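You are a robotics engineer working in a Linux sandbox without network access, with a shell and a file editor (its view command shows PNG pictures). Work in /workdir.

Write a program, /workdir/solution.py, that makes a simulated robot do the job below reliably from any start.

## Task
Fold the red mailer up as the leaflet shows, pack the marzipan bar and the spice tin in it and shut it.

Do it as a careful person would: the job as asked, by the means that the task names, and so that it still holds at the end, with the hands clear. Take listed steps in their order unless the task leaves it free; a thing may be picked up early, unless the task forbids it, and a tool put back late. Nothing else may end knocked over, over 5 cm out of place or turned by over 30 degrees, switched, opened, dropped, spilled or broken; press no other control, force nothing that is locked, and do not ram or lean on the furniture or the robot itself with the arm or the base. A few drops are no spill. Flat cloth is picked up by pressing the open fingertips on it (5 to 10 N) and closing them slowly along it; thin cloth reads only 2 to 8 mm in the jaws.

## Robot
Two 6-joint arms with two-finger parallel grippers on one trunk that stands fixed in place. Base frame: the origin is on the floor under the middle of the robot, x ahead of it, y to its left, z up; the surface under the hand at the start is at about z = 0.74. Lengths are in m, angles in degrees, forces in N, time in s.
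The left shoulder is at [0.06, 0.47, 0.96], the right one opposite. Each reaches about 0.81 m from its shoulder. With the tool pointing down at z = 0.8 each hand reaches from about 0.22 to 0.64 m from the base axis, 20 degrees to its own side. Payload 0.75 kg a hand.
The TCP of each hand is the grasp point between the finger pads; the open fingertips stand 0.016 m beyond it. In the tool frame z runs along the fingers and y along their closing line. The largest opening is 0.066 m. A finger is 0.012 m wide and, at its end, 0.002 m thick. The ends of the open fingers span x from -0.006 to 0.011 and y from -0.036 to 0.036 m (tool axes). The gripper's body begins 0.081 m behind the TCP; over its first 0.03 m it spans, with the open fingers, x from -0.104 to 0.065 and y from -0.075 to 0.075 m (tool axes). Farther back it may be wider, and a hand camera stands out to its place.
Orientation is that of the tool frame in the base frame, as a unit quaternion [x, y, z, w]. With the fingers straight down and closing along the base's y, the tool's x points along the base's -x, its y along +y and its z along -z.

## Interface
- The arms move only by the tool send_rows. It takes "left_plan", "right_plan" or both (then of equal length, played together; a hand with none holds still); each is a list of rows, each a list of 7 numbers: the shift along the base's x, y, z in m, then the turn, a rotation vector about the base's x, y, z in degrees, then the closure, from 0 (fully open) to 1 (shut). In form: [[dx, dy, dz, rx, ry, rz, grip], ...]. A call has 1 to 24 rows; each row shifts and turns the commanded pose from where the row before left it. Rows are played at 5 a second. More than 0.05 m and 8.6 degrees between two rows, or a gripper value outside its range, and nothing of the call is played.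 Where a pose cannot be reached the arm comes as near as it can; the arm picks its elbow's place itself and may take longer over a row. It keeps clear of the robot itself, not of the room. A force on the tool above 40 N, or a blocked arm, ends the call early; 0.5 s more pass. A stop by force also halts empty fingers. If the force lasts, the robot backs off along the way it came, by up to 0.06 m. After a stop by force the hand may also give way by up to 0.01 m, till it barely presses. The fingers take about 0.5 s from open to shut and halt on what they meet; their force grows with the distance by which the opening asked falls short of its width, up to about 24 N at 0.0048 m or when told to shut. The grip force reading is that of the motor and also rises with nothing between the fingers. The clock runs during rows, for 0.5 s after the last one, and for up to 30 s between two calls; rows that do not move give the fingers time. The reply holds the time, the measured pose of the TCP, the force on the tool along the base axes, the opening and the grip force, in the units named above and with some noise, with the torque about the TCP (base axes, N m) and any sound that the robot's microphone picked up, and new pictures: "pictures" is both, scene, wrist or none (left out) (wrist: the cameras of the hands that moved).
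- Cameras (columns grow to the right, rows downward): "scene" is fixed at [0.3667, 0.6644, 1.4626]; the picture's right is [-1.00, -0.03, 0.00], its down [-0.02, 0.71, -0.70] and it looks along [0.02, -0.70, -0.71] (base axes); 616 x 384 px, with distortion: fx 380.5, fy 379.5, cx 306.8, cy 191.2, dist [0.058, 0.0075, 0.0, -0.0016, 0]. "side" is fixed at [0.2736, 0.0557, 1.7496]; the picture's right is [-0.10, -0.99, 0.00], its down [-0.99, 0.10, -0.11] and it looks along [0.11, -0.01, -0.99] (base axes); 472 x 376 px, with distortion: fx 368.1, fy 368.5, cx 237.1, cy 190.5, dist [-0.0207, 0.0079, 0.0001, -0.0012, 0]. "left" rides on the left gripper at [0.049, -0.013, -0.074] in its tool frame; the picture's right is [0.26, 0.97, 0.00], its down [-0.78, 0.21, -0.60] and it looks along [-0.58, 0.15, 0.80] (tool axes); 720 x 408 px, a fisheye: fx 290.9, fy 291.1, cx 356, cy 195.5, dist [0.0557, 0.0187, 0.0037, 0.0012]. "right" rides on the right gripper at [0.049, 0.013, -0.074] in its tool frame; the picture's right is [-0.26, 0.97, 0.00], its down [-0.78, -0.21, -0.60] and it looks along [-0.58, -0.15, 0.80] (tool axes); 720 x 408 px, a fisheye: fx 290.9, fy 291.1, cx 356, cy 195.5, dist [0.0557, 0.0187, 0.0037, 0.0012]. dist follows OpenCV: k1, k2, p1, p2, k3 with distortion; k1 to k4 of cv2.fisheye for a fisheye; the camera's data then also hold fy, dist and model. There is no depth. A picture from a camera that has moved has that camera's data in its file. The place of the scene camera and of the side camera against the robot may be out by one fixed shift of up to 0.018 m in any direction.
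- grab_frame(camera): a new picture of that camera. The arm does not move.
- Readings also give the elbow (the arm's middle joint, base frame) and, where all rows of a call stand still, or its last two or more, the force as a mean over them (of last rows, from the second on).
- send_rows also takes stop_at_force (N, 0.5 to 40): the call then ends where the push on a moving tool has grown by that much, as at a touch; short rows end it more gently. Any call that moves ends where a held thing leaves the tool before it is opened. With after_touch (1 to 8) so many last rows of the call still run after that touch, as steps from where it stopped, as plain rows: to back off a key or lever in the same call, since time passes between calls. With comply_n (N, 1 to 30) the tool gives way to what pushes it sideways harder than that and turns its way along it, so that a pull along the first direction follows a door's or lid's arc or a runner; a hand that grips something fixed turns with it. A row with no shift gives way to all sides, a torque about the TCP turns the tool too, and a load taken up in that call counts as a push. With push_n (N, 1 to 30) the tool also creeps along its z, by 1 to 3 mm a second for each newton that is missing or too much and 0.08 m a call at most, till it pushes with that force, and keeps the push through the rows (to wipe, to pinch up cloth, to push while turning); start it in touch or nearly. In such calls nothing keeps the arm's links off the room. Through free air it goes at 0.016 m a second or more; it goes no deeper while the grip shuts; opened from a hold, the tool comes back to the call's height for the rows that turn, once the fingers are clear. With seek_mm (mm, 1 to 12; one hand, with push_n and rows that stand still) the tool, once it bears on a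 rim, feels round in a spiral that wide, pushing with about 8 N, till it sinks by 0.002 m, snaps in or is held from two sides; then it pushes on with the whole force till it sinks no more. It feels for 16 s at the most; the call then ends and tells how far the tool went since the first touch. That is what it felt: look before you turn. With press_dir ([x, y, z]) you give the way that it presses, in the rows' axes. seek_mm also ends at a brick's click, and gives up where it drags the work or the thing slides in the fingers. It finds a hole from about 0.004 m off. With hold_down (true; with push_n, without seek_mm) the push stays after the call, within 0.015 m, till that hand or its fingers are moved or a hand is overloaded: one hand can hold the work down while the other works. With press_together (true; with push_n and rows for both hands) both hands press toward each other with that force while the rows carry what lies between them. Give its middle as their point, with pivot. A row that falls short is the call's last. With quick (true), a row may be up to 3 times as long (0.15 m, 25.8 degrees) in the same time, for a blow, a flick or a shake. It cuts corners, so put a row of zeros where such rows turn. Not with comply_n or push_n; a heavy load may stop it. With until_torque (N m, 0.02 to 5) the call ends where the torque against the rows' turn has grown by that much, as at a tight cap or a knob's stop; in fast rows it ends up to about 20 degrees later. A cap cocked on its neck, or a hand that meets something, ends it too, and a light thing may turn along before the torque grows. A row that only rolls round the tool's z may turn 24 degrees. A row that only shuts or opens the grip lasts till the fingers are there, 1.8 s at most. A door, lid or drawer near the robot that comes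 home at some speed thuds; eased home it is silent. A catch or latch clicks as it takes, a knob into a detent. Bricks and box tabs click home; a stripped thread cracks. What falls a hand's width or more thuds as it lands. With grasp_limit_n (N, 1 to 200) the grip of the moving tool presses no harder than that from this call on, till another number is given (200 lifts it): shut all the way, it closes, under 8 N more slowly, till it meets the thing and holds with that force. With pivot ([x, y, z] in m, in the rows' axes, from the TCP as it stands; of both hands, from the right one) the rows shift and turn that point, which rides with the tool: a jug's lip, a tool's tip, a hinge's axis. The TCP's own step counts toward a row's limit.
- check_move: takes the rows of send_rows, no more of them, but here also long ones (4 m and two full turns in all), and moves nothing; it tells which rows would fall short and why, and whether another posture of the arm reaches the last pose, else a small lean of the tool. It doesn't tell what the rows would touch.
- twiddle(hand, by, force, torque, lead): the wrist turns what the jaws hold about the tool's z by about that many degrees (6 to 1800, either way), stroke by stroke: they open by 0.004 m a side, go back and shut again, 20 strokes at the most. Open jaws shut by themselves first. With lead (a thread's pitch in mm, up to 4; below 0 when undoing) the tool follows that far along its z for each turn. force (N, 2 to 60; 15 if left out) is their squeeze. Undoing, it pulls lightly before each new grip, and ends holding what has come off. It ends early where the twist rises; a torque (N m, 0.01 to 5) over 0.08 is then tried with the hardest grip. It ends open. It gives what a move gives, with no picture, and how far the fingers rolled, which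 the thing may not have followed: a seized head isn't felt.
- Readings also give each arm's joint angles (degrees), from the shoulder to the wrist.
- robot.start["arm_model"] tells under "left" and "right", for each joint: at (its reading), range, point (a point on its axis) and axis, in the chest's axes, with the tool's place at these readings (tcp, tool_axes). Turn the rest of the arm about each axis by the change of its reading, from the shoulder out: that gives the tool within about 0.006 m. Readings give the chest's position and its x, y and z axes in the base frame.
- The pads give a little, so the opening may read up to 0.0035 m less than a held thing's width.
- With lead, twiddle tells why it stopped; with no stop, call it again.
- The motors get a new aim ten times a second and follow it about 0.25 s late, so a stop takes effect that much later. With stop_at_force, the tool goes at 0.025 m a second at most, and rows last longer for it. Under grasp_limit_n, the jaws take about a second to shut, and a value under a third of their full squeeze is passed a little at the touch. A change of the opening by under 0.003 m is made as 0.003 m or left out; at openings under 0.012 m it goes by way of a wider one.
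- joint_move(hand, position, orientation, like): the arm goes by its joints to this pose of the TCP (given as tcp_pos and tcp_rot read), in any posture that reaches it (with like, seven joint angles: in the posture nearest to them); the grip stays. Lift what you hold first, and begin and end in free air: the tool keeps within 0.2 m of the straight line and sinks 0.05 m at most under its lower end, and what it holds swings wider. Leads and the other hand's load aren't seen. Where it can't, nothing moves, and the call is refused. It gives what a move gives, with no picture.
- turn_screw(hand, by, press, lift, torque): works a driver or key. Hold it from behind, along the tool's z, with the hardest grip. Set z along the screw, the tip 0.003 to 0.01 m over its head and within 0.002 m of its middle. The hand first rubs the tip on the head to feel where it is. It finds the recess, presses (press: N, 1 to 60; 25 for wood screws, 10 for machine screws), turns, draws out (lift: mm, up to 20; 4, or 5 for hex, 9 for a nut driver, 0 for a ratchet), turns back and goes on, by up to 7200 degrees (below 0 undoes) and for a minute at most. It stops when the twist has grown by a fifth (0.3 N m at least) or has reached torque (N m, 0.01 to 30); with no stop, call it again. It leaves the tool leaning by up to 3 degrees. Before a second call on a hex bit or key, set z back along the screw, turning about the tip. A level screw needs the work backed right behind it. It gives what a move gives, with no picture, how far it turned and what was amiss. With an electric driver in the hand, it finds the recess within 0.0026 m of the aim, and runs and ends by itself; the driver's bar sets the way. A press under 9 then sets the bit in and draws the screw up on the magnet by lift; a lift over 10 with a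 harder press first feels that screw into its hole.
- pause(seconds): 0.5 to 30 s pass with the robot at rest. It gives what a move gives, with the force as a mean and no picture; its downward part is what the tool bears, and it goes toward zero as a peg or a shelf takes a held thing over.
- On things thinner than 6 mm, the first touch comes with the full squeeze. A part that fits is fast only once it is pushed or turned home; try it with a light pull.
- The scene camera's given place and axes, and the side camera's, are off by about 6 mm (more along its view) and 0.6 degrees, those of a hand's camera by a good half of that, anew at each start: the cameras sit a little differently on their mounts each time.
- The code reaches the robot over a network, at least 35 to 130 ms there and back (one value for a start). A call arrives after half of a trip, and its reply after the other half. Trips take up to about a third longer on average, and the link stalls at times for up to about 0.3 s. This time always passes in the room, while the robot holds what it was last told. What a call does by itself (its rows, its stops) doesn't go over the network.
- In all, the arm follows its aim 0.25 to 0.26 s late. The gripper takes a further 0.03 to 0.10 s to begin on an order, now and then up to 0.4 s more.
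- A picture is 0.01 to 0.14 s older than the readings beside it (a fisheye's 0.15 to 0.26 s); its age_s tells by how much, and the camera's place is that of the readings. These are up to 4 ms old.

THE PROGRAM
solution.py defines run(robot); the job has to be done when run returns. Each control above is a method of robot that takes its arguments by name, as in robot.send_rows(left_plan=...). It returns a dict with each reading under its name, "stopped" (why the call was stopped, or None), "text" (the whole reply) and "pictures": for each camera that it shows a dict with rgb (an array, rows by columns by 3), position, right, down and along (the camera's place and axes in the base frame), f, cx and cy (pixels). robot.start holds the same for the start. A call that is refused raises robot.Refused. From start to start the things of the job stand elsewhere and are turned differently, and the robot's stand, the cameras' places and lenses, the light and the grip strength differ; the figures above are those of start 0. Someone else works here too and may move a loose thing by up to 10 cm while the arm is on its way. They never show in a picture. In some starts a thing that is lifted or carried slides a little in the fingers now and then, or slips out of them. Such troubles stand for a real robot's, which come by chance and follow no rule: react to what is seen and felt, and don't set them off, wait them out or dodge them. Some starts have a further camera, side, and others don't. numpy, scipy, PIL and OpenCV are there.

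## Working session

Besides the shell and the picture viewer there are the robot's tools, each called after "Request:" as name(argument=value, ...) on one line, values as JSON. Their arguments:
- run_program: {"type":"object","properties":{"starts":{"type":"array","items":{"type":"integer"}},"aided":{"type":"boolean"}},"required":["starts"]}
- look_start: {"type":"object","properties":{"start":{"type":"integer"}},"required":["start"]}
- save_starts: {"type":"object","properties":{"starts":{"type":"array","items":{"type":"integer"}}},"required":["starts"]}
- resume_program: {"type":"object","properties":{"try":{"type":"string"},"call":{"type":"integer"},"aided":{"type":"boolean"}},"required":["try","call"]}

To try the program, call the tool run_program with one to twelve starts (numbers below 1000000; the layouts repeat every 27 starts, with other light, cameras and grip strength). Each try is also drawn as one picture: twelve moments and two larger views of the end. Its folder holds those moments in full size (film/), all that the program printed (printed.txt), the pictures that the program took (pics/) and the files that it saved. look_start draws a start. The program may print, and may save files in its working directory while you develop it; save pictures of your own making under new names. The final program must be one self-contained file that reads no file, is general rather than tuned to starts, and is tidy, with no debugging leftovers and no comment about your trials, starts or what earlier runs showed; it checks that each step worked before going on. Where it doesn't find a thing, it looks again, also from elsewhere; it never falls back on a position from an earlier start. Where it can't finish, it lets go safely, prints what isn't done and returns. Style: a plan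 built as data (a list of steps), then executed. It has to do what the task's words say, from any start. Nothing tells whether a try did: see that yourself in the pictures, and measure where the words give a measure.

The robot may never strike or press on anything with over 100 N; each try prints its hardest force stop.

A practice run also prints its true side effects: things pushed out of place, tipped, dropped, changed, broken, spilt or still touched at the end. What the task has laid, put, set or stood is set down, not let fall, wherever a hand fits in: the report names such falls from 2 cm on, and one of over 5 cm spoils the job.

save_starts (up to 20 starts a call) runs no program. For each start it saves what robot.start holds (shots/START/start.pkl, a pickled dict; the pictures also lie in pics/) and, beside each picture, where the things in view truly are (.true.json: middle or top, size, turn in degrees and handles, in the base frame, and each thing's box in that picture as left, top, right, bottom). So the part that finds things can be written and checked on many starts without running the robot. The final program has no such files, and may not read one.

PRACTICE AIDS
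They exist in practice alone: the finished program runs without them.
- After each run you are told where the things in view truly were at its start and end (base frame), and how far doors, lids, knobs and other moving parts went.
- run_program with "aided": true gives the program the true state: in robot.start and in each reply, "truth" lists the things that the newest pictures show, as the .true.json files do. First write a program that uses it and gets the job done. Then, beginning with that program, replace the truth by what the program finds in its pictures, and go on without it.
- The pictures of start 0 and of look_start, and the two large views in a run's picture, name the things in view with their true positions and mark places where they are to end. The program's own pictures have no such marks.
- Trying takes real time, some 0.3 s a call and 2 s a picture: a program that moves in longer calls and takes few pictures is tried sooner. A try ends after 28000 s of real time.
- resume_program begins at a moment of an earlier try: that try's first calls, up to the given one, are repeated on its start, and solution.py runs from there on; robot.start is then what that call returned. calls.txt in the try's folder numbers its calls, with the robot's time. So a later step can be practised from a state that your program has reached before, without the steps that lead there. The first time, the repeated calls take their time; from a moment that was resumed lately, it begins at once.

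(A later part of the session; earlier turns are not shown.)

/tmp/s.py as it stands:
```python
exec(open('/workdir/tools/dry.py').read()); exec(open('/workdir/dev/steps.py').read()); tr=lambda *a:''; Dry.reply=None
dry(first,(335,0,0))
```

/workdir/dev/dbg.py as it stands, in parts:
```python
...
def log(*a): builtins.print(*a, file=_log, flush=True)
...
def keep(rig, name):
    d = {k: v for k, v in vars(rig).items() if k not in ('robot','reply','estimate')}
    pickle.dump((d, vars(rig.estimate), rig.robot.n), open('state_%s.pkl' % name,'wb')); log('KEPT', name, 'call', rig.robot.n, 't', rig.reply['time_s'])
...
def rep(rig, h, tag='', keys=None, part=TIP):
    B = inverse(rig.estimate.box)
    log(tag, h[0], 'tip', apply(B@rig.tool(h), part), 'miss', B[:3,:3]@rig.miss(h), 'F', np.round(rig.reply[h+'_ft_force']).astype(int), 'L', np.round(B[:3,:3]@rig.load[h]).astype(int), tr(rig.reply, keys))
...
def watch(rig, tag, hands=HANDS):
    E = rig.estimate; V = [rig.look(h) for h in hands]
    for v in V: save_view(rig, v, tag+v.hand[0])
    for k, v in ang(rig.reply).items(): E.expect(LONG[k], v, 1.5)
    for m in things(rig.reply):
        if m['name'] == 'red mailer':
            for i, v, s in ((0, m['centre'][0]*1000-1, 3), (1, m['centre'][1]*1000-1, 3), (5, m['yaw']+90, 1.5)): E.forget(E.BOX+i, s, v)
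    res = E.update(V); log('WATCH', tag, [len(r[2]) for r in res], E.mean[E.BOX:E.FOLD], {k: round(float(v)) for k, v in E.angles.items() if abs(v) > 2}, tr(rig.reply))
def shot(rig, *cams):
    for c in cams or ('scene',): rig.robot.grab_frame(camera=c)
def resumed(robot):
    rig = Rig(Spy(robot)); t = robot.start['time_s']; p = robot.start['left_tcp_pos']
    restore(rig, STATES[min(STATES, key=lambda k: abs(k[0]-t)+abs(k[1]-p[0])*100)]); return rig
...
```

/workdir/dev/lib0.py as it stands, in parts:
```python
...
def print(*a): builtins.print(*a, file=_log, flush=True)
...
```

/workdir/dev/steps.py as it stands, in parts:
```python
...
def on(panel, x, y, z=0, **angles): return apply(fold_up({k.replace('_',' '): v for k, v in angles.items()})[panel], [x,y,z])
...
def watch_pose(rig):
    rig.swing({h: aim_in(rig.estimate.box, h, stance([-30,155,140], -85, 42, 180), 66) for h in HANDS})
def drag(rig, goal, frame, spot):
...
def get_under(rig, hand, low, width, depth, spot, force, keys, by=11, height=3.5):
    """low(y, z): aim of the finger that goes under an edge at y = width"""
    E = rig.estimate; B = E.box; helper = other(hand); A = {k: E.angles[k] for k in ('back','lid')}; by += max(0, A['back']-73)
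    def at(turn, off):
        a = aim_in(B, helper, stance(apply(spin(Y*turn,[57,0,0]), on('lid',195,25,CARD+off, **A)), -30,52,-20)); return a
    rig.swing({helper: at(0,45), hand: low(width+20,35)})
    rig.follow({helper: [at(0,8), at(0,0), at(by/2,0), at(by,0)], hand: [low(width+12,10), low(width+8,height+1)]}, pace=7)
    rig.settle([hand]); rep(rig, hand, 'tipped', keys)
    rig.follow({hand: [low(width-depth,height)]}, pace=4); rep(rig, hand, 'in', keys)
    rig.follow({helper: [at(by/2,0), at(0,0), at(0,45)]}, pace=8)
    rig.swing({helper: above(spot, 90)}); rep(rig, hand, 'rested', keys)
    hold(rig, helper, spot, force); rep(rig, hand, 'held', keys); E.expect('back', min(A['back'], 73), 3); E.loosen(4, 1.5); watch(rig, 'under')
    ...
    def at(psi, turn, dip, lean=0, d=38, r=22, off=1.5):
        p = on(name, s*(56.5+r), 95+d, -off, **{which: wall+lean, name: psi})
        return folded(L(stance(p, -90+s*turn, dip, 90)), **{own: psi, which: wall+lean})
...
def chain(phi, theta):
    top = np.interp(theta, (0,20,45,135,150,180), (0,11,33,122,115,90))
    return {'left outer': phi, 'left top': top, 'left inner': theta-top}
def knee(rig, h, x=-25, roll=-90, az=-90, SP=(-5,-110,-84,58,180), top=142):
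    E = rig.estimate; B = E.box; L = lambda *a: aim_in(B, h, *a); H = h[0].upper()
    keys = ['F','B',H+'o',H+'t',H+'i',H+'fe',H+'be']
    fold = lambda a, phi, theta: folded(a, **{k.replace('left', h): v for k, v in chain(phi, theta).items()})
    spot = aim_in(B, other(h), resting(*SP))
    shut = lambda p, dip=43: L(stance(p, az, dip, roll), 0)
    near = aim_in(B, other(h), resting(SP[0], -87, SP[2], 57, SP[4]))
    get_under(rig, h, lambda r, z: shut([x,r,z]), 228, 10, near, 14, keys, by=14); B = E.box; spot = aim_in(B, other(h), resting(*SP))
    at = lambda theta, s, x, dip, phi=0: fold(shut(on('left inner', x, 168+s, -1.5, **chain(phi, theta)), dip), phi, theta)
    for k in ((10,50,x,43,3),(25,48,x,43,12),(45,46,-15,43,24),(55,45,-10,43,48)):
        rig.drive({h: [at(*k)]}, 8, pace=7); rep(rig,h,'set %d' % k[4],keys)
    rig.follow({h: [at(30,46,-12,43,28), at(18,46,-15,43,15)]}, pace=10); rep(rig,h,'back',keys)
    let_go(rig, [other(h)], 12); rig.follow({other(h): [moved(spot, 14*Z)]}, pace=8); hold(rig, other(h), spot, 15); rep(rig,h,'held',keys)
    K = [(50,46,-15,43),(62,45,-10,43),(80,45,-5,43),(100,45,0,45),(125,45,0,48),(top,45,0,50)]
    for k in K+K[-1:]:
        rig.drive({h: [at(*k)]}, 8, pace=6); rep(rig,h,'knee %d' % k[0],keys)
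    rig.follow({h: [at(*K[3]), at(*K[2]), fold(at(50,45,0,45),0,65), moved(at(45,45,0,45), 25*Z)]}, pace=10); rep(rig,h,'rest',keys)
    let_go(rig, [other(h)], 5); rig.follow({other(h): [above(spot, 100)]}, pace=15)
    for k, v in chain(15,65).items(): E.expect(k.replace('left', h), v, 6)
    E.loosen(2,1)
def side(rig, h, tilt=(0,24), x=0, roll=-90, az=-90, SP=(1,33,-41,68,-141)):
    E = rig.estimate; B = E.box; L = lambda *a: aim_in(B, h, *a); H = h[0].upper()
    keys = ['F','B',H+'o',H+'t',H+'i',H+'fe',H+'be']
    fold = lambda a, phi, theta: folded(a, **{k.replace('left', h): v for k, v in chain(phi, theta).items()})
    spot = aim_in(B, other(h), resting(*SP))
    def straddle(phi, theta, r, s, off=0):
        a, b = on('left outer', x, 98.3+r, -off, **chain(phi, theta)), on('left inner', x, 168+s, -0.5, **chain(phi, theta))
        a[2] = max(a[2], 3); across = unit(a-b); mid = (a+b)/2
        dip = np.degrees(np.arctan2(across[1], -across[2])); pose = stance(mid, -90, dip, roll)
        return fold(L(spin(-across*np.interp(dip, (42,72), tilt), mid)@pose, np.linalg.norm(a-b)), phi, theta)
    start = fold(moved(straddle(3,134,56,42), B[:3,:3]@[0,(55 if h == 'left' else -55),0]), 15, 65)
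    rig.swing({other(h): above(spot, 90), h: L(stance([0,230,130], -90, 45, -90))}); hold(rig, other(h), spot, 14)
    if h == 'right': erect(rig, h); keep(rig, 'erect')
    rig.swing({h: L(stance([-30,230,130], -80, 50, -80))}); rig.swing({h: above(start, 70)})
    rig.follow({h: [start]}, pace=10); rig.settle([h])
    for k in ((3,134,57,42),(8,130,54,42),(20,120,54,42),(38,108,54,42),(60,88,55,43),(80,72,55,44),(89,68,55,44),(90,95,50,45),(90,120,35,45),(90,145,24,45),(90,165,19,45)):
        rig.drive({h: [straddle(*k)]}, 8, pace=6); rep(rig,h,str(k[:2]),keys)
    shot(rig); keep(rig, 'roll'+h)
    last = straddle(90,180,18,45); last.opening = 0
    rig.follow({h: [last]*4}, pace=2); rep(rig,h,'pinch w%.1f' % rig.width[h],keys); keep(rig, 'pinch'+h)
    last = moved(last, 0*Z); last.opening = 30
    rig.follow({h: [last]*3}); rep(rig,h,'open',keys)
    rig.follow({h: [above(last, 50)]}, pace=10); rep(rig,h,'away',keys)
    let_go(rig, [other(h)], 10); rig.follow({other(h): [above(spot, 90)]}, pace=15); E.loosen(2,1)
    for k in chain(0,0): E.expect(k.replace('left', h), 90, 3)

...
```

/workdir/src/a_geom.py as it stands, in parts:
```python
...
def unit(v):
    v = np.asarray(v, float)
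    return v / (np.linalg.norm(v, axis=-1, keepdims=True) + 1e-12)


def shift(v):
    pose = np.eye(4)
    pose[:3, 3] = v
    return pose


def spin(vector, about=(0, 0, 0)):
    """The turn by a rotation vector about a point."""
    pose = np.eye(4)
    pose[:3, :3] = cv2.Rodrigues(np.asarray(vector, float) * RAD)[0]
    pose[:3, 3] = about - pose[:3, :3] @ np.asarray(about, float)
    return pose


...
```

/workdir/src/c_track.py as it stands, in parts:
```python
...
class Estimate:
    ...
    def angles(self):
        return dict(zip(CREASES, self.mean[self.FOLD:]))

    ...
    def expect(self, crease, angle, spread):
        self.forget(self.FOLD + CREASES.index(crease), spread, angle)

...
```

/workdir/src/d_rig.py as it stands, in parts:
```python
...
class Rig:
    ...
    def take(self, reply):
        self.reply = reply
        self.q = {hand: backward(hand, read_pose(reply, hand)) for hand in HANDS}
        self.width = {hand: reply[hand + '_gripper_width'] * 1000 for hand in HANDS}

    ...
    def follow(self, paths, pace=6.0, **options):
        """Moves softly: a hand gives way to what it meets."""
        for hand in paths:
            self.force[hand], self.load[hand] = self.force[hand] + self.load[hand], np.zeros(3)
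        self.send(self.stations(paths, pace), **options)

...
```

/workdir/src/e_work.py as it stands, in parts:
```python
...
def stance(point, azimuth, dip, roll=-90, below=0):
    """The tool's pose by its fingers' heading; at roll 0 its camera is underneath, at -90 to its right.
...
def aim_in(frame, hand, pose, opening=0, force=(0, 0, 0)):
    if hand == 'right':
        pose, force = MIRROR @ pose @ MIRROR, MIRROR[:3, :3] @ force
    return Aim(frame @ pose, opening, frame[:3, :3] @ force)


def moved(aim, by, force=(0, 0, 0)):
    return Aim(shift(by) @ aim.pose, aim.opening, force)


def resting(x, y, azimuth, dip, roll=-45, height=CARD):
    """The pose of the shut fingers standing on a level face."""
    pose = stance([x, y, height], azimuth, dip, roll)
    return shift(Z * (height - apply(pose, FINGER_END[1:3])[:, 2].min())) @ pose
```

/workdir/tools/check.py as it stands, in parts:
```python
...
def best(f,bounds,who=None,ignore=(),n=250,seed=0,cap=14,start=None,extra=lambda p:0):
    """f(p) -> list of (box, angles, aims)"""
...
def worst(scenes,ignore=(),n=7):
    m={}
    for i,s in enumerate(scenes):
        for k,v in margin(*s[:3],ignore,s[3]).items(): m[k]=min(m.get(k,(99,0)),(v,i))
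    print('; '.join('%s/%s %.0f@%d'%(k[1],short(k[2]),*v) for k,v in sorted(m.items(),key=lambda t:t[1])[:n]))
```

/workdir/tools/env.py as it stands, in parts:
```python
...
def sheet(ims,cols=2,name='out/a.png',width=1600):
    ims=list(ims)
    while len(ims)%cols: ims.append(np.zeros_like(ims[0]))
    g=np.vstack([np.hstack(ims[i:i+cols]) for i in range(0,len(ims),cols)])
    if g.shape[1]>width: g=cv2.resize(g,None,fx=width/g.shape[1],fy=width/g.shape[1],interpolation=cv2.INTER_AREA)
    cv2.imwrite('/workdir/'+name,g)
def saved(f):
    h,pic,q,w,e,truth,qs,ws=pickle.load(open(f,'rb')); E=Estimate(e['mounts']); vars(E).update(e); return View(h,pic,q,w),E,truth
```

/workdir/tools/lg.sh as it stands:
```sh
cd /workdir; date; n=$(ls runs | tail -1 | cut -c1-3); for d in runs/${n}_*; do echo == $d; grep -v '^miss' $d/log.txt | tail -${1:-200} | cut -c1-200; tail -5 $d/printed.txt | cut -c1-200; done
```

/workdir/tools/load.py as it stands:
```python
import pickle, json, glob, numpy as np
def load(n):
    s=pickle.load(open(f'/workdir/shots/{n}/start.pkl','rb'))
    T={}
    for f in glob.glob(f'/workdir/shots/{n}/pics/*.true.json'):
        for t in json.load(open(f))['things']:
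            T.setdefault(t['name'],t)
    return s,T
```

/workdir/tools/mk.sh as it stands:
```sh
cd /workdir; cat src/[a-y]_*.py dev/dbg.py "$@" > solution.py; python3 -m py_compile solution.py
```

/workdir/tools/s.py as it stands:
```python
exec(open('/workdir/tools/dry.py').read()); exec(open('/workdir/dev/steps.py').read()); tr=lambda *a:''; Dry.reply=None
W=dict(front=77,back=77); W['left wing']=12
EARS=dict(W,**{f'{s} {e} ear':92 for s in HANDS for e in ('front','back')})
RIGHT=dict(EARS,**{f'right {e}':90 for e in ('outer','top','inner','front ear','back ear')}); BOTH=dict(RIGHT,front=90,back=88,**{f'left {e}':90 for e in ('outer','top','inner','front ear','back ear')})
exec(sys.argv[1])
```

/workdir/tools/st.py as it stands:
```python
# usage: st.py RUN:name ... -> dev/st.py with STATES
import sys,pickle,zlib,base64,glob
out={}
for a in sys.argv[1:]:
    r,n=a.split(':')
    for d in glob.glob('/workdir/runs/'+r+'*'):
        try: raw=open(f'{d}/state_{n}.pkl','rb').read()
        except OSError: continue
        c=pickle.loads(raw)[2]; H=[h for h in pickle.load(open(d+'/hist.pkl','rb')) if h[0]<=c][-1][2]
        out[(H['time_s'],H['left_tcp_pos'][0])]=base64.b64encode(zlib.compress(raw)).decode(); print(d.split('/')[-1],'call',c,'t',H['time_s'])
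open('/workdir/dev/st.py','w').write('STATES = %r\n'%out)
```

View /workdir/runs/039_start5/film.png

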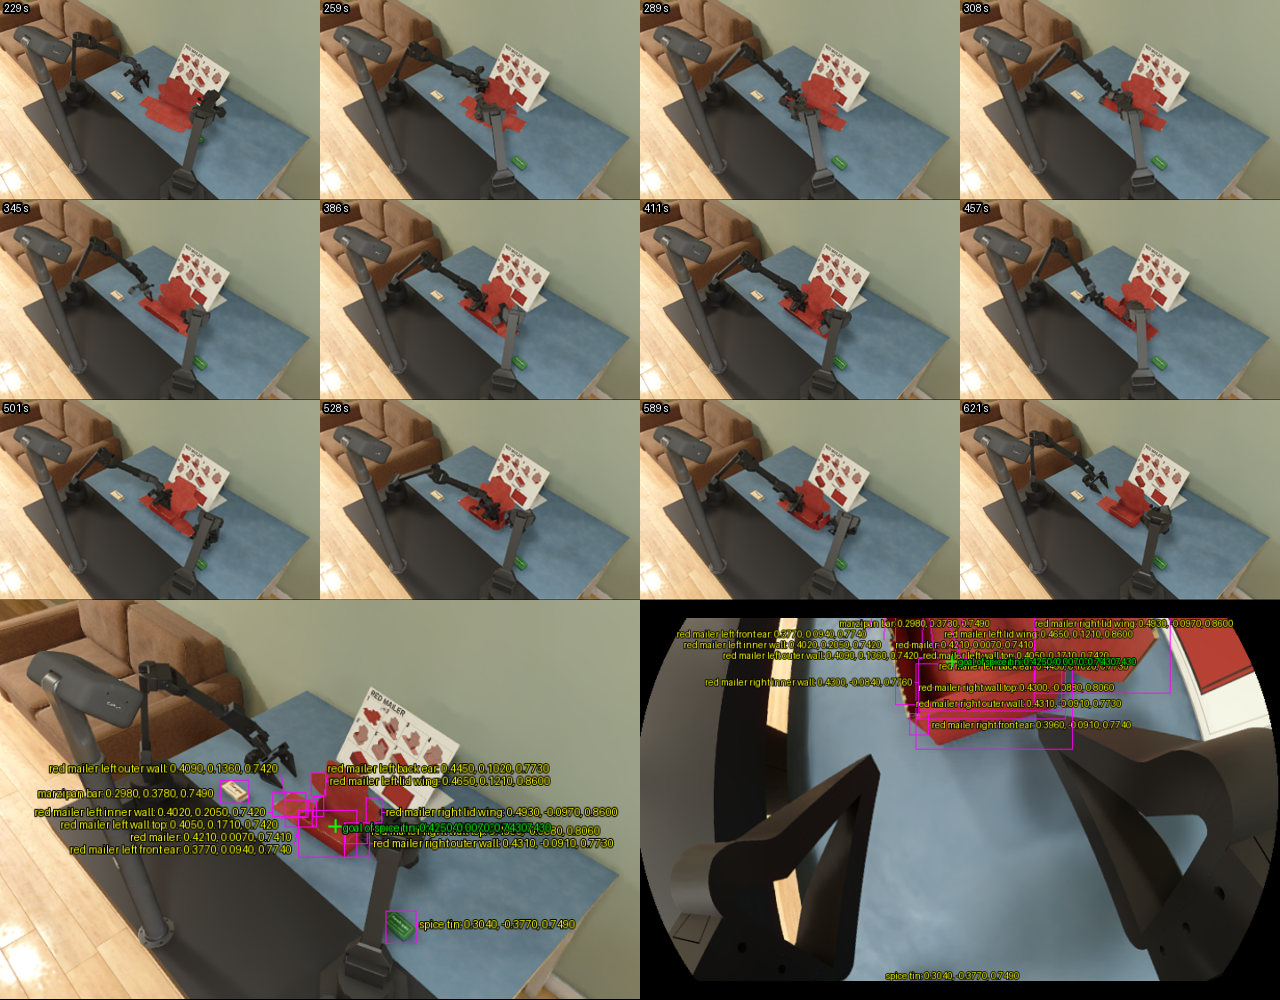

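```bash
cd /workdir; grep -c . runs/039_start5/calls.txt; grep -i -E "click|sound|heard" -r runs/0[0-3]*/log.txt runs/039_start5/calls.txt runs/039_start5/printed.txt | head; tail -22 runs/039_start5/calls.txt | cut -c1-150; python3 - <<'E'
exec(open('/workdir/tools/env.py').read())
H=pickle.load(open('runs/039_start5/hist.pkl','rb')); print(H[-1][2].keys()); print({k for h in H for k in h[2]}-set(H[-1][2]))
ims=[]
for f in sorted(glob.glob('runs/039_start5/view_*'))[-4:]:
    v,E,t=saved(f); ims.append(v.picture['rgb'][::-1,::-1,::-1])
sheet(ims)
E
```

```text
346
325 593.4 s send_rows
326 594.6 s send_rows
327 595.9 s send_rows
328 596.7 s send_rows
329 597.9 s send_rows
330 598.7 s send_rows
331 599.7 s send_rows
332 601.0 s send_rows
333 602.0 s send_rows
334 603.4 s send_rows
335 604.2 s send_rows
336 605.6 s send_rows
337 607.1 s send_rows
338 607.2 s grab_frame
339 609.5 s send_rows
340 610.7 s send_rows
341 612.8 s send_rows
342 614.0 s send_rows
343 616.0 s send_rows
344 620.6 s send_rows
345 620.7 s grab_frame
346 620.9 s grab_frame
dict_keys(['stopped', 'time_s', 'left_tcp_pos', 'left_tcp_rot', 'left_ft_force', 'left_torque', 'left_gripper_width', 'left_gripper_force', 'left_joint angles', 'left_elbow', 'right_tcp_pos', 'right_tcp_rot', 'right_ft_force', 'right_torque', 'right_gripper_width', 'right_gripper_force', 'right_joint angles', 'right_elbow', "left joints allow a turn about the tool's z of", "right joints allow a turn about the tool's z of", 'chest position', 'chest axes', 'truth'])
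{'right_mean force', 'left_mean force'}
```

View /workdir/out/a.png

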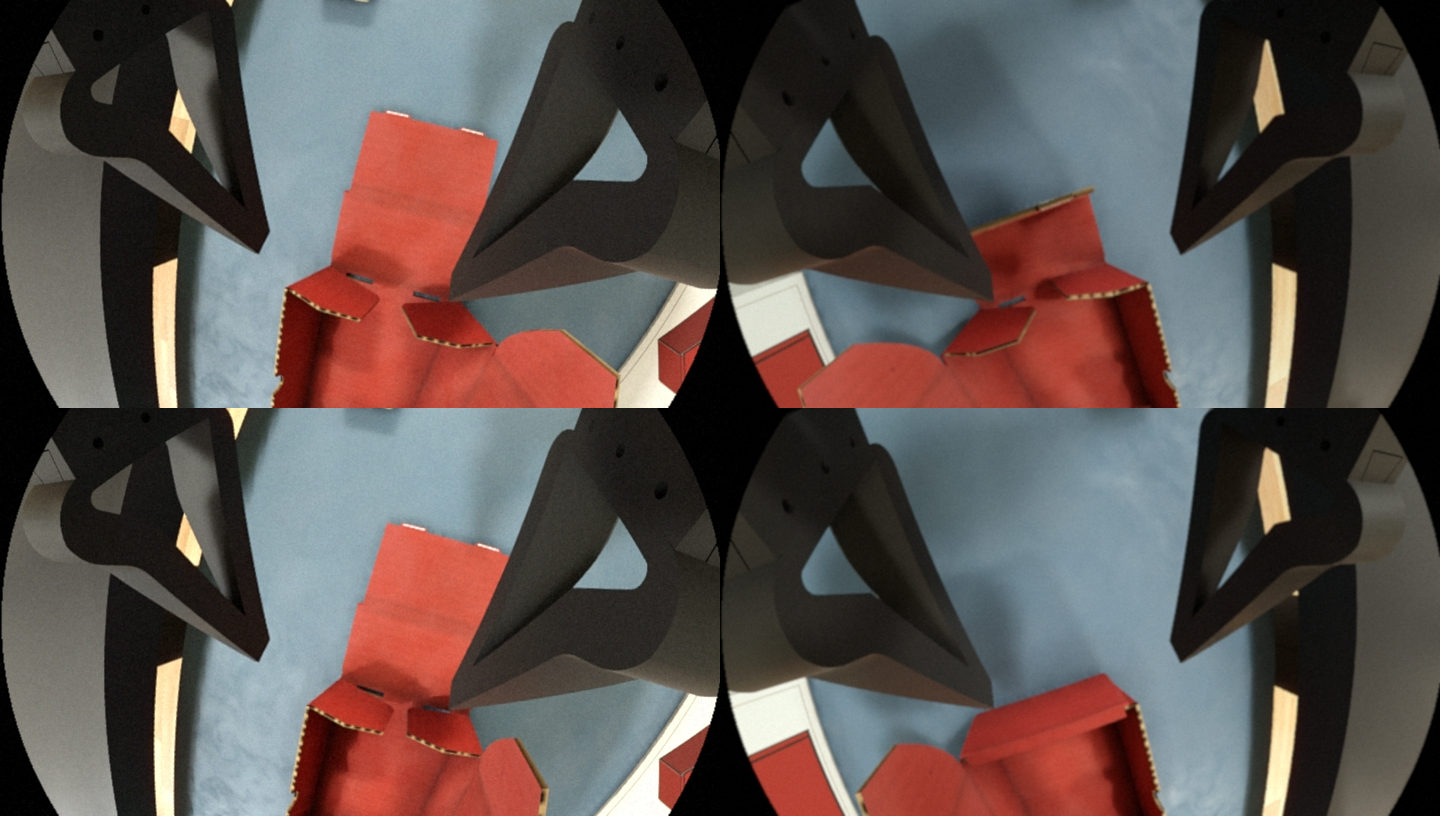

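```bash
cd /workdir; python3 - <<'E'
s=open('dev/steps.py').read()
s=s.replace("228, 10, near, 14, keys, by=14)","228, 8, near, 14, keys, by=17)")
s=s.replace("SP=(-5,-110,-84,58,180), top=142","SP=(-5,-110,-84,58,180), top=120")
s=s.replace("K = [(50,46,-15,43),(62,45,-10,43),(80,45,-5,43),(100,45,0,45),(125,45,0,48),(top,45,0,50)]","K = [(45,46,-15,43,12),(62,45,-10,43,16),(80,45,-5,43,19),(100,45,0,45,19),(top,45,0,48,17)]")
s=s.replace("rig.follow({h: [at(*K[3]), at(*K[2]), fold(at(50,45,0,45),0,65), moved(at(45,45,0,45), 25*Z)]}, pace=10)","rig.take(rig.robot.pause(seconds=4))\n    rig.follow({h: [at(*K[3]), at(*K[2]), fold(at(45,45,0,45,8),10,62), moved(at(40,45,0,45,8), 25*Z)]}, pace=10)")
s=s.replace("start = fold(moved(straddle(3,134,56,42), B[:3,:3]@[0,(55 if h == 'left' else -55),0]), 15, 65)","start = fold(moved(straddle(26,110,60,43,16), B[:3,:3]@[0,(72 if h == 'left' else -72),0]), 12, 62)")
s=s.replace("for k in ((3,134,57,42),(8,130,54,42),(20,120,54,42),(38,108,54,42),","for k in ((26,110,60,43,16),(38,106,54,42,2),")
s=s.replace("@pose, np.linalg.norm(a-b)), phi, theta)","@pose, min(66, np.linalg.norm(a-b))), phi, theta)")
s=s.replace("rep(rig,h,'pinch w%.1f' % rig.width[h],keys); keep(rig, 'pinch'+h)","rep(rig,h,'pinch w%.1f' % rig.width[h],keys); log(rig.reply and rig.reply['text']); keep(rig, 'pinch'+h)")
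s=s.replace("stance([-30,155,140], -85, 42, 180), 66)","stance([-30,135,150], -85, 27, 180), 66)")
open('dev/steps.py','w').write(s)
E
python3 tools/s.py "
A=dict(RIGHT,front=84,back=87)
print('knee'); dry(knee,(420,6,5),A,h='left')
A2=dict(A); A2.update({'left outer':12,'left top':50,'left inner':12})
print('side'); dry(side,(420,6,5),A2,h='left'); dry(watch_pose,(412,0,0),EARS);dry(watch_pose,(472,0,15),dict(back=50)); dry(watch_pose,(335,0,0),{})
"
```

```text
knee
r:fing/lid -1..-1 3-4 7-8
r:fing/tuck -1..-1 4 7
r:base/tuck -1..-1 4-7
r:base/lid 0..5 4-7
r:rail/tuck -1..4 4-7 10 46
r:rail/lid -1..5 5-6 10-45
r:rail/Rwi 4..4 5-6
r:eye/lid -1..-1 5-6
r:eye/tuck 0..0 5-6
r:wris/tuck -0..-0 5-6
r:rail/front 4..4 13-24
r:rail/back 4..4 13-24
l:fing/Lin -1..0 18/3/6/4-19/12/15/10 22/28/20/10-34/12/33/12
r:fing/Lfrea -1..-1 26-45
r:shoulder 75..77 26-45
r:fing/Lbaea -1..0 27-45
side
r:base/Rto 3..4 3-29
r:base/Rin 2..4 3-29
hands:/ -6..5 18/90/107/13-27
l:d405/Lwi -1..2 19/90/117/28-27
l:fing/Lou -1..0 20/90/102/62-24/90/90/90
l:fing/Lto -1..-1 21/90/90/90-24/90/90/90
l:fing/Lfrea -1..-1 21/90/90/90-24/90/90/90
l:fing/Lin -1..-1 21/90/90/90-24/90/90/90
```

```bash
cd /workdir; cat > /tmp/o1.py <<'E'
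A=dict(RIGHT,front=84,back=88)
def f(p):
    x,az,dip,roll=p; out=[]
    for box in ((420,0,5),(420,0,-5)):
        B=shift([box[0],box[1],740])@spin(Z*box[2])
        out.append((B,dict(A,**{'left outer':12,'left top':80,'left inner':20}),{'right':aim_in(B,'right',resting(x,-110,az,dip,roll))},'right'))
        out.append((B,dict(A),{'right':aim_in(B,'right',resting(x,-87,az,dip,roll))},'right'))
    return out
ig=('left outer','left front ear','left back ear')
p=best(f,[(-12,8),(-95,-65),(50,75),(150,210)],ignore=ig,start=(-5,-84,58,180),n=100); worst(f(p),ig)
def st(B,h,phi,theta,r,s,tilt,x):
    a, b = on('left outer', x, 98.3+r, 0, **chain(phi, theta)), on('left inner', x, 168+s, -0.5, **chain(phi, theta))
    across = unit(a-b); mid = (a+b)/2
    dip = np.degrees(np.arctan2(across[1], -across[2])); pose = stance(mid, -90, dip, -90)
    return aim_in(B,h,spin(-across*np.interp(dip, (42,72), (0,tilt)), mid)@pose, np.linalg.norm(a-b))
def g(p):
    tilt,x,*SP=p; out=[]
    for box in ((420,0,4),(415,0,-4)):
        B=shift([box[0],box[1],740])@spin(Z*box[2])
        for k in ((90,120,35,45),(90,145,24,45),(90,178,18,45)):
            out.append((B,dict(A,**chain(*k[:2])),{'right':aim_in(B,'right',resting(*SP)),'left':st(B,'left',*k,tilt,x)},None))
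    return out
ig=('left outer','left inner','left top','left front ear','left back ear')
p=best(g,[(15,38),(-10,12),(-15,30),(5,45),(-80,-20),(55,80),(-175,-110)],ignore=ig,start=(24,0,1,33,-41,68,-141),n=130); worst(g(p),ig)
E
time python3 tools/s.py "$(cat /tmp/o1.py)"
```

```text
[-9, -78, 60, 187] -4.3 1.1 (2, ('r', 'rail', 'lid'))
rail/lid 1@2; joints/ 5@2; rail/front 6@0; base-/Lfrea 7@2; rail/Lwi 8@2; d405/front 12@3; rail/back 12@0
[23, -9, 9, 30, -42, 65, -135] -9.3 -4.3 (1, ('hands', '', ''))
/ -4@1; d405/Lwi 4@2; rail/front 5@0; fing+/Rin 5@0; base+/Rin 5@0; rail/Rto 6@0; base+/Rto 6@0
real	0m27.075s
user	0m27.088s
sys	0m0.071s
```

```bash
cd /workdir; python3 - <<'E'
s=open('dev/steps.py').read()
s=s.replace("SP=(-5,-110,-84,58,180), top=120","SP=(-9,-110,-78,60,187), top=120").replace("resting(SP[0], -87, SP[2], 57, SP[4])","resting(SP[0], -85, *SP[2:])")
s=s.replace("tilt=(0,24), x=0, roll=-90, az=-90, SP=(1,33,-41,68,-141)","tilt=(0,23), x=-8, roll=-90, az=-90, SP=(9,30,-42,65,-135)")
open('dev/steps.py','w').write(s)
E
cat > dev/x4.py <<'E'
def run(robot):
    rig = resumed(robot)
    knee(rig, 'left'); watch_pose(rig); watch(rig, 'kneeleft'); keep(rig, 'kneeleft'); side(rig, 'left'); watch_pose(rig); watch(rig, 'left'); keep(rig, 'left'); shot(rig, 'scene', 'side')
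E
python3 tools/st.py 039:right; bash tools/mk.sh dev/st.py dev/steps.py dev/x4.py
```

```text
039_start5 call 346 t 620.6
```

Request:
resume_program(try="039_start5", call=346, aided=true)

```text
start 5: the program crashed; ended at 646 s after 7 calls; force stops 1, the hardest at 42 N; side effects: gift mailer front is still touched; picture: runs/040_start5/film.png
truly, at the start (base frame, m): red mailer middle [0.318, -0.026, 0.741], turned -97.0 degrees; marzipan bar middle [0.429, 0.366, 0.749], turned -18.0 degrees; red mailer inside top [0.322, -0.026, 0.743], turned -97.0 degrees; spice tin middle [0.493, -0.297, 0.749], turned 163.0 degrees; red mailer left wall top middle [0.337, 0.138, 0.741], turned to 0.0 degrees (shut 90.0, open 0.0); red mailer left outer wall middle [0.333, 0.103, 0.741], turned to -0.0 degrees (shut 90.0, open 0.0); red mailer left inner wall middle [0.341, 0.172, 0.741], turned to 0.0 degrees (shut 90.0, open 0.0); red mailer left front ear middle [0.246, 0.104, 0.741], turned to -0.0 degrees (shut 90.0, open 0.0); red mailer left back ear middle [0.418, 0.083, 0.741], turned to 0.0 degrees (shut 90.0, open 0.0); red mailer front wall middle [0.231, -0.015, 0.741], turned to 0.0 degrees (shut 90.0, open 0.0); red mailer back wall middle [0.405, -0.036, 0.741], turned to -0.0 degrees (shut 90.0, open 0.0); red mailer left lid wing middle [0.504, 0.063, 0.741], turned to 0.0 degrees (shut 90.0, open 0.0); red mailer right outer wall middle [0.302, -0.155, 0.741], turned to -0.0 degrees (shut 90.0, open 0.0); red mailer right wall top middle [0.298, -0.189, 0.741], turned to 0.0 degrees (shut 90.0, open 0.0); red mailer right inner wall middle [0.294, -0.223, 0.741], turned to 0.0 degrees (shut 90.0, open 0.0); red mailer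 right back ear middle [0.389, -0.155, 0.741], turned to 0.0 degrees (shut 90.0, open 0.0)
truly, at the end (base frame, m): red mailer middle [0.47, 0.028, 0.797], turned -87.0 degrees; marzipan bar middle [0.298, 0.378, 0.749], turned -89.0 degrees; red mailer inside top [0.472, 0.028, 0.793], turned -87.0 degrees; spice tin middle [0.304, -0.377, 0.749], turned -91.0 degrees; red mailer left front ear middle [0.489, 0.12, 0.833], turned to 100.1 degrees (shut 90.0, open 0.0); red mailer left back ear middle [0.5, 0.122, 0.772], turned to 97.0 degrees (shut 90.0, open 0.0); red mailer left outer wall middle [0.464, 0.158, 0.797], turned to 0.1 degrees (shut 90.0, open 0.0); red mailer front wall middle [0.49, 0.029, 0.857], turned to 91.3 degrees (shut 90.0, open 0.0); red mailer left inner wall middle [0.461, 0.227, 0.797], turned to -0.1 degrees (shut 90.0, open 0.0); red mailer back wall middle [0.511, 0.03, 0.748], turned to 91.2 degrees (shut 90.0, open 0.0); red mailer left wall top middle [0.462, 0.193, 0.797], turned to 0.3 degrees (shut 90.0, open 0.0); red mailer right inner wall middle [0.508, -0.061, 0.803], turned to 108.5 degrees (shut 90.0, open 0.0); red mailer right front ear middle [0.497, -0.066, 0.832], turned to 89.5 degrees (shut 90.0, open 0.0); red mailer right outer wall middle [0.505, -0.069, 0.802], turned to 89.8 degrees (shut 90.0, open 0.0); red mailer right back ear middle [0.509, -0.065, 0.772], turned to 89.5 degrees (shut 90.0, open 0.0); red mailer lid middle [0.592, 0.034, 0.775], turned to 10.3 degrees (shut 90.0, open 0.0)
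truly, parts that move: red mailer left wall top turns from 90 (shut) to 0 (open) degrees: 0 at the start, 0 to 0.4 on the way, 0.3 at the end; red mailer left outer wall turns from 90 (shut) to 0 (open) degrees: -0 at the start, -0.1 to 0.4 on the way, 0.1 at the end; red mailer left inner wall turns from 90 (shut) to 0 (open) degrees: 0 at the start, -0.1 to 0 on the way, -0.1 at the end; red mailer left front ear turns from 90 (shut) to 0 (open) degrees: -0 at the start, -0.6 to 172 on the way, 100.1 at the end; red mailer left back ear turns from 90 (shut) to 0 (open) degrees: 0 at the start, -10.1 to 165.1 on the way, 97 at the end; red mailer front wall turns from 90 (shut) to 0 (open) degrees: 0 at the start, 0 to 93.6 on the way, 91.3 at the end; red mailer back wall turns from 90 (shut) to 0 (open) degrees: -0 at the start, -0 to 92.4 on the way, 91.2 at the end; red mailer left lid wing turns from 90 (shut) to 0 (open) degrees: 0 at the start, 0 to 14.4 on the way, 14.1 at the end
Traceback (most recent call last):
  File "solution.py", line 969, in run
    knee(rig, 'left'); watch_pose(rig); watch(rig, 'kneeleft'); keep(rig, 'kneeleft'); side(rig, 'left'); watch_pose(rig); watch(rig, 'left'); keep(rig, 'left'); shot(rig, 'scene', 'side')
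    ~~~~^^^^^^^^^^^^^
  File "solution.py", line 906, in knee
    get_under(rig, h, lambda r, z: shut([x,r,z]), 228, 8, near, 14, keys, by=17); B = E.box; spot = aim_in(B, other(h), resting(*SP))
    ~~~~~~~~~^^^^^^^^^^^^^^^^^^^^^^^^^^^^^^^^^^^^^^^^^^^^^^^^^^^^^^^^^^^^^^^^^^^
  File "solution.py", line 805, in get_under
    hold(rig, helper, spot, force); rep(rig, hand, 'held', keys); E.expect('back', min(A['back'], 73), 3); E.loosen(4, 1.5); watch(rig, 'under')
    ~~~~^^^^^^^^^^^^^^^^^^^^^^^^^^
  File "solution.py", line 747, in hold
    press_down(rig, {hand: aim}, force); rig.holder = hand
    ~~~~~~~~~~^^^^^^^^^^^^^^^^^^^^^^^^^
  File "solution.py", line 744, in press_down
    rig.follow({h: [moved(a, 10*Z), moved(a, 4*Z), a]+[moved(a, 0*Z, -force*s*Z) for s in (0.3,0.55,0.8,1)] for h, a in holds.items()}, pace=8)
    ~~~~~~~~~~^^^^^^^^^^^^^^^^^^^^^^^^^^^^^^^^^^^^^^^^^^^^^^^^^^^^^^^^^^^^^^^^^^^^^^^^^^^^^^^^^^^^^^^^^^^^^^^^^^^^^^^^^^^^^^^^^^^^^^^^^^^^^^^^^
  File "solution.py", line 583, in follow
    self.send(self.stations(paths, pace), **options)
    ~~~~~~~~~^^^^^^^^^^^^^^^^^^^^^^^^^^^^^^^^^^^^^^^
  File "solution.py", line 560, in send
    raise Trouble(f"a move was stopped ({self.reply['stopped']})")
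<run_path>.Trouble: a move was stopped (stopped in row 18 (right hand): the force on the tool passed its limit at 42 N (the readings are from after the stop); the commanded pose is now the measured one)
```

```bash
cd /workdir; python3 - <<'E'
s=open('dev/steps.py').read()
s=s.replace("by += max(0, A['back']-73)","give = max(0, A['back']-73) if E.angles['right outer'] < 60 else 0; by += give")
s=s.replace("E.expect('back', min(A['back'], 73), 3)","E.expect('back', A['back']-give, 3)")
open('dev/steps.py','w').write(s)
E
bash tools/lg.sh | head -4;  bash tools/mk.sh dev/st.py dev/steps.py dev/x4.py
```

```text
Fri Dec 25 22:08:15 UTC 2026
== runs/040_start5
tipped l tip [-25.2 236.0 5.1] miss [-0.2 -0.0 0.6] F [-6 0 5] L [0 0 0] (432,8,773 y5 t34) B=87.4 Lo=0.3 Lt=0.3 Li=-0.1
in l tip [-26.6 220.7 3.8] miss [-1.6 0.7 0.3] F [-5 3 5] L [0 0 0] (432,8,773 y5 t34) B=87.4 Lo=0.3 Lt=0.3 Li=-0.1
```

Request:
resume_program(try="039_start5", call=346, aided=true)

```text
start 5: the program ran to its end; ended at 739 s after 75 calls; force stops 0; side effects: none; picture: runs/041_start5/film.png
truly, at the start (base frame, m): red mailer middle [0.318, -0.026, 0.741], turned -97.0 degrees; marzipan bar middle [0.429, 0.366, 0.749], turned -18.0 degrees; red mailer inside top [0.322, -0.026, 0.743], turned -97.0 degrees; spice tin middle [0.493, -0.297, 0.749], turned 163.0 degrees; red mailer left wall top middle [0.337, 0.138, 0.741], turned to 0.0 degrees (shut 90.0, open 0.0); red mailer left outer wall middle [0.333, 0.103, 0.741], turned to -0.0 degrees (shut 90.0, open 0.0); red mailer left inner wall middle [0.341, 0.172, 0.741], turned to 0.0 degrees (shut 90.0, open 0.0); red mailer left front ear middle [0.246, 0.104, 0.741], turned to -0.0 degrees (shut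 90.0, open 0.0); red mailer left back ear middle [0.418, 0.083, 0.741], turned to 0.0 degrees (shut 90.0, open 0.0); red mailer front wall middle [0.231, -0.015, 0.741], turned to 0.0 degrees (shut 90.0, open 0.0); red mailer back wall middle [0.405, -0.036, 0.741], turned to -0.0 degrees (shut 90.0, open 0.0); red mailer left lid wing middle [0.504, 0.063, 0.741], turned to 0.0 degrees (shut 90.0, open 0.0); red mailer right outer wall middle [0.302, -0.155, 0.741], turned to -0.0 degrees (shut 90.0, open 0.0); red mailer right wall top middle [0.298, -0.189, 0.741], turned to 0.0 degrees (shut 90.0, open 0.0); red mailer right inner wall middle [0.294, -0.223, 0.741], turned to 0.0 degrees (shut 90.0, open 0.0); red mailer right back ear middle [0.389, -0.155, 0.741], turned to 0.0 degrees (shut 90.0, open 0.0)
truly, at the end (base frame, m): red mailer middle [0.398, 0.032, 0.741], turned -84.0 degrees; marzipan bar middle [0.298, 0.378, 0.749], turned -89.0 degrees; red mailer inside top [0.402, 0.032, 0.743], turned -84.0 degrees; spice tin middle [0.304, -0.377, 0.749], turned -91.0 degrees; red mailer left lid wing middle [0.451, 0.147, 0.86], turned to 13.9 degrees (shut 90.0, open 0.0); red mailer left wall top middle [0.389, 0.126, 0.806], turned to 69.4 degrees (shut 90.0, open 0.0); red mailer right lid wing middle [0.478, -0.071, 0.859], turned to -1.1 degrees (shut 90.0, open 0.0); red mailer left inner wall middle [0.389, 0.123, 0.776], turned to 109.2 degrees (shut 90.0, open 0.0); red mailer left outer wall middle [0.388, 0.13, 0.773], turned to 89.8 degrees (shut 90.0, open 0.0); red mailer right wall top middle [0.407, -0.063, 0.806], turned to 69.8 degrees (shut 90.0, open 0.0); red mailer left front ear middle [0.354, 0.123, 0.774], turned to 89.5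 degrees (shut 90.0, open 0.0); red mailer left back ear middle [0.423, 0.13, 0.774], turned to 89.5 degrees (shut 90.0, open 0.0); red mailer lid middle [0.467, 0.038, 0.859], turned to -0.7 degrees (shut 90.0, open 0.0); red mailer right outer wall middle [0.407, -0.066, 0.773], turned to 89.7 degrees (shut 90.0, open 0.0); red mailer right front ear middle [0.372, -0.066, 0.774], turned to 89.5 degrees (shut 90.0, open 0.0); red mailer right inner wall middle [0.407, -0.058, 0.776], turned to 107.4 degrees (shut 90.0, open 0.0)
truly, parts that move: red mailer left wall top turns from 90 (shut) to 0 (open) degrees: 0 at the start, 0 to 98.6 on the way, 69.4 at the end; red mailer left outer wall turns from 90 (shut) to 0 (open) degrees: -0 at the start, -0 to 90.8 on the way, 89.8 at the end; red mailer left inner wall turns from 90 (shut) to 0 (open) degrees: 0 at the start, -0.1 to 109.9 on the way, 109.2 at the end; red mailer left front ear turns from 90 (shut) to 0 (open) degrees: -0 at the start, -0 to 100.1 on the way, 89.5 at the end; red mailer left back ear turns from 90 (shut) to 0 (open) degrees: 0 at the start, 0 to 97.8 on the way, 89.5 at the end; red mailer front wall turns from 90 (shut) to 0 (open) degrees: 0 at the start, 0 to 84.1 on the way, 84.1 at the end; red mailer back wall turns from 90 (shut) to 0 (open) degrees: -0 at the start, -0 to 87.6 on the way, 84.2 at the end; red mailer left lid wing turns from 90 (shut) to 0 (open) degrees: 0 at the start, 0 to 20.7 on the way, 13.9 at the end
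```

```bash
cd /workdir; bash tools/lg.sh | cut -c1-175 | grep -v -E "^(left|right|chest)[_ ]"; python3 - <<'E'
exec(open('/workdir/tools/env.py').read())
ims=[]
for f in sorted(glob.glob('runs/041_start5/view_*'))[-4:]:
    v,E,t=saved(f); ims.append(v.picture['rgb'][::-1,::-1,::-1])
sheet(ims)
E
```

```text
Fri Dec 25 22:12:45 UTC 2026
== runs/041_start5
tipped l tip [-25.0 235.9 4.8] miss [0.0 -0.1 0.3] F [-5 0 5] L [0 0 0] (425,7,759 y6 t18) B=87.4 Lo=0.3 Lt=0.3 Li=-0.1
in l tip [-24.3 220.1 4.0] miss [0.7 0.1 0.5] F [-5 3 5] L [0 0 0] (425,7,759 y6 t18) B=87.3 Lo=0.3 Lt=0.3 Li=-0.1
rested l tip [-23.2 219.3 3.9] miss [1.8 -0.7 0.4] F [-4 2 4] L [0 0 0] (424,6,756 y5 t15) F=83.7 B=87.2 Lo=1.5 Lt=0.4 Li=0.2 Lfe=100.1 Lbe=97.0
held l tip [-22.7 219.4 3.7] miss [2.3 -0.6 0.2] F [-3 2 3] L [0 0 0] (423,4,741 y5 t0) F=83.7 B=87.2 Lo=5.7 Lt=3.0 Li=2.7 Lfe=95.9 Lbe=97.0
WATCH under [7, 11] [422.4 1.0 740.0 0.0 -0.0 4.0] {'front': 84, 'back': 88, 'left front ear': 96, 'left back ear': 97, 'left outer': 6, 'left top': 3, 'left inner': 3, 'left 
set 3 l tip [-25.9 222.8 10.4] miss [-0.9 5.6 -3.7] F [-7 7 -8] L [2 -3 0] (422,4,741 y4 t0) F=83.6 B=87.2 Lo=2.7 Lt=8.6 Li=8.4 Lfe=95.9 Lbe=97.0
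set 12 l tip [-20.9 205.9 45.5] miss [4.1 -0.0 1.3] F [0 4 -7] L [-2 -2 -1] (422,3,741 y3 t0) F=83.6 B=87.2 Lo=6.7 Lt=20.2 Li=20.7 Lfe=95.9 Lbe=97.0
set 24 l tip [-20.6 176.6 72.3] miss [-5.6 -2.1 -2.2] F [-4 3 -8] L [0 0 2] (422,3,741 y3 t0) F=83.6 B=87.2 Lo=20.3 Lt=30.1 Li=22.9 Lfe=95.9 Lbe=96.9
set 48 l tip [-3.3 141.4 98.0] miss [6.7 8.4 -1.4] F [-1 7 -6] L [-3 -1 1] (422,3,741 y3 t0) F=83.6 B=85.1 Lo=45.2 Lt=32.1 Li=18.3 Lfe=95.9 Lbe=96.9
back l tip [-15.7 205.1 42.5] miss [-0.7 -0.3 -0.6] F [2 0 4] L [0 0 0] (422,3,741 y3 t0) F=83.6 B=83.8 Lo=19.7 Lt=15.3 Li=9.6 Lfe=95.9 Lbe=96.9
held l tip [-15.3 205.3 41.7] miss [-0.3 -0.1 -1.4] F [1 0 3] L [0 0 0] (422,5,742 y2 t0) F=83.6 B=83.8 Lo=19.2 Lt=15.2 Li=9.5 Lfe=73.1 Lbe=96.9
knee 45 l tip [-15.7 192.9 55.3] miss [-0.7 0.8 -0.9] F [8 -1 -6] L [-2 1 1] (422,5,741 y2 t0) F=83.6 B=83.8 Lo=24.3 Lt=16.9 Li=10.2 Lfe=73.1 Lbe=96.9
knee 62 l tip [-9.6 174.4 67.4] miss [0.4 0.6 -0.8] F [0 3 -8] L [-3 2 2] (422,5,741 y2 t0) F=83.6 B=83.8 Lo=29.3 Lt=23.9 Li=13.6 Lfe=73.1 Lbe=96.9
knee 80 l tip [-3.9 156.2 73.1] miss [1.1 2.1 -0.4] F [-6 6 3] L [-3 0 2] (422,5,742 y2 t0) F=83.4 B=83.8 Lo=30.4 Lt=41.8 Li=21.6 Lfe=73.3 Lbe=96.9
knee 100 l tip [-1.9 135.4 68.8] miss [-1.9 -1.3 -0.3] F [-8 6 4] L [-2 1 2] (422,5,742 y2 t0) F=83.4 B=83.8 Lo=30.3 Lt=71.7 Li=21.8 Lfe=73.3 Lbe=96.9
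knee 120 l tip [-1.5 122.2 58.1] miss [-1.5 -1.6 -0.0] F [-8 7 4] L [-2 2 2] (422,5,742 y2 t0) F=83.4 B=83.8 Lo=29.6 Lt=97.1 Li=20.5 Lfe=73.3 Lbe=96.9
knee 120 l tip [-0.9 122.0 58.2] miss [-0.9 -1.8 0.0] F [-10 6 5] L [-3 3 3] (422,5,742 y2 t0) F=83.4 B=83.8 Lo=29.4 Lt=97.4 Li=20.3 Lfe=73.3 Lbe=96.9
rest l tip [3.1 197.3 69.5] miss [3.1 -1.1 -1.2] F [9 -4 -8] L [0 0 0] (422,5,742 y2 t0) F=83.4 B=83.8 Lo=19.9 Lt=55.9 Li=9.7 Lfe=73.3 Lbe=96.9
WATCH kneeleft [96, 55] [421.3 3.7 740.0 0.0 -0.0 2.8] {'front': 84, 'back': 88, 'left front ear': 82, 'left back ear': 97, 'left outer': 21, 'left top': 56, 'left inner': 9, 
KEPT kneeleft call 386 t 687.6
(26, 110) l tip [-7.3 141.7 38.4] miss [0.7 1.0 -0.6] F [-7 4 6] L [-1 0 1] (422,5,741 y3 t0) F=83.4 B=83.8 Lo=35.8 Lt=88.5 Li=13.7 Lfe=82.2 Lbe=96.9
(38, 106) l tip [-7.4 125.7 52.6] miss [0.6 -1.1 0.8] F [0 1 -7] L [-2 2 2] (422,5,741 y3 t0) F=83.4 B=83.8 Lo=38.6 Lt=90.0 Li=14.4 Lfe=82.2 Lbe=96.9
(60, 88) l tip [-7.7 108.2 65.2] miss [0.3 -0.1 -1.5] F [2 1 -9] L [-4 4 5] (422,5,741 y3 t0) F=83.4 B=83.8 Lo=59.4 Lt=76.1 Li=13.2 Lfe=83.5 Lbe=96.9
(80, 72) l tip [-7.9 87.5 71.7] miss [0.1 -0.2 -1.0] F [2 0 -8] L [-4 4 5] (423,5,741 y3 t0) F=83.4 B=83.8 Lo=80.0 Lt=61.6 Li=10.7 Lfe=87.7 Lbe=96.9
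(89, 68) l tip [-8.6 77.7 71.7] miss [-0.6 0.3 -0.1] F [1 1 -6] L [-4 4 5] (423,5,741 y3 t0) F=83.4 B=83.8 Lo=89.3 Lt=57.3 Li=9.9 Lfe=89.4 Lbe=96.9
(90, 95) l tip [-7.8 73.5 57.7] miss [0.2 0.3 0.4] F [-5 9 3] L [-4 4 5] (423,5,741 y3 t0) F=83.3 B=83.8 Lo=89.3 Lt=83.6 Li=13.3 Lfe=92.4 Lbe=96.9
(90, 120) l tip [-9.1 75.1 37.7] miss [-1.1 -0.7 -1.3] F [-6 8 4] L [-3 4 4] (423,5,741 y3 t0) F=83.5 B=84.0 Lo=90.1 Lt=88.2 Li=36.7 Lfe=94.0 Lbe=94.3
(90, 145) l tip [-9.4 82.6 24.9] miss [-1.4 0.3 -0.5] F [-5 8 4] L [-3 3 4] (423,5,741 y3 t0) F=83.9 B=84.0 Lo=90.1 Lt=89.4 Li=61.2 Lfe=92.7 Lbe=92.8
(90, 165) l tip [-9.1 87.2 22.7] miss [-1.1 -1.7 2.5] F [2 -3 10] L [-1 3 2] (423,4,741 y3 t0) F=84.1 B=84.1 Lo=89.1 Lt=90.5 Li=73.2 Lfe=89.8 Lbe=89.8
KEPT rollleft call 411 t 724.2
pinch w8.3 l tip [-8.7 93.0 23.1] miss [-0.7 -1.7 3.7] F [1 -5 0] L [0 0 0] (423,4,741 y3 t0) F=84.1 B=84.2 Lo=90.0 Lt=70.2 Li=109.9 Lfe=89.5 Lbe=89.5
time_s: 726.1
KEPT pinchleft call 412 t 726.1
open l tip [-8.0 93.5 16.2] miss [-0.0 -1.2 -3.2] F [-5 5 4] L [0 0 0] (423,4,741 y3 t0) F=84.1 B=84.2 Lo=89.8 Lt=69.4 Li=109.3 Lfe=89.5 Lbe=89.5
away l tip [-26.6 93.5 74.5] miss [0.9 -1.2 -2.9] F [6 -9 -6] L [0 0 0] (423,4,741 y3 t0) F=84.1 B=84.2 Lo=89.8 Lt=69.4 Li=109.3 Lfe=89.5 Lbe=89.5
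WATCH left [68, 52] [398.2 29.7 740.0 0.0 -0.0 6.1] {'front': 84, 'back': 87, 'left front ear': 90, 'left back ear': 90, 'left outer': 90, 'left top': 69, 'left inner': 109, '
KEPT left call 419 t 738.0
```

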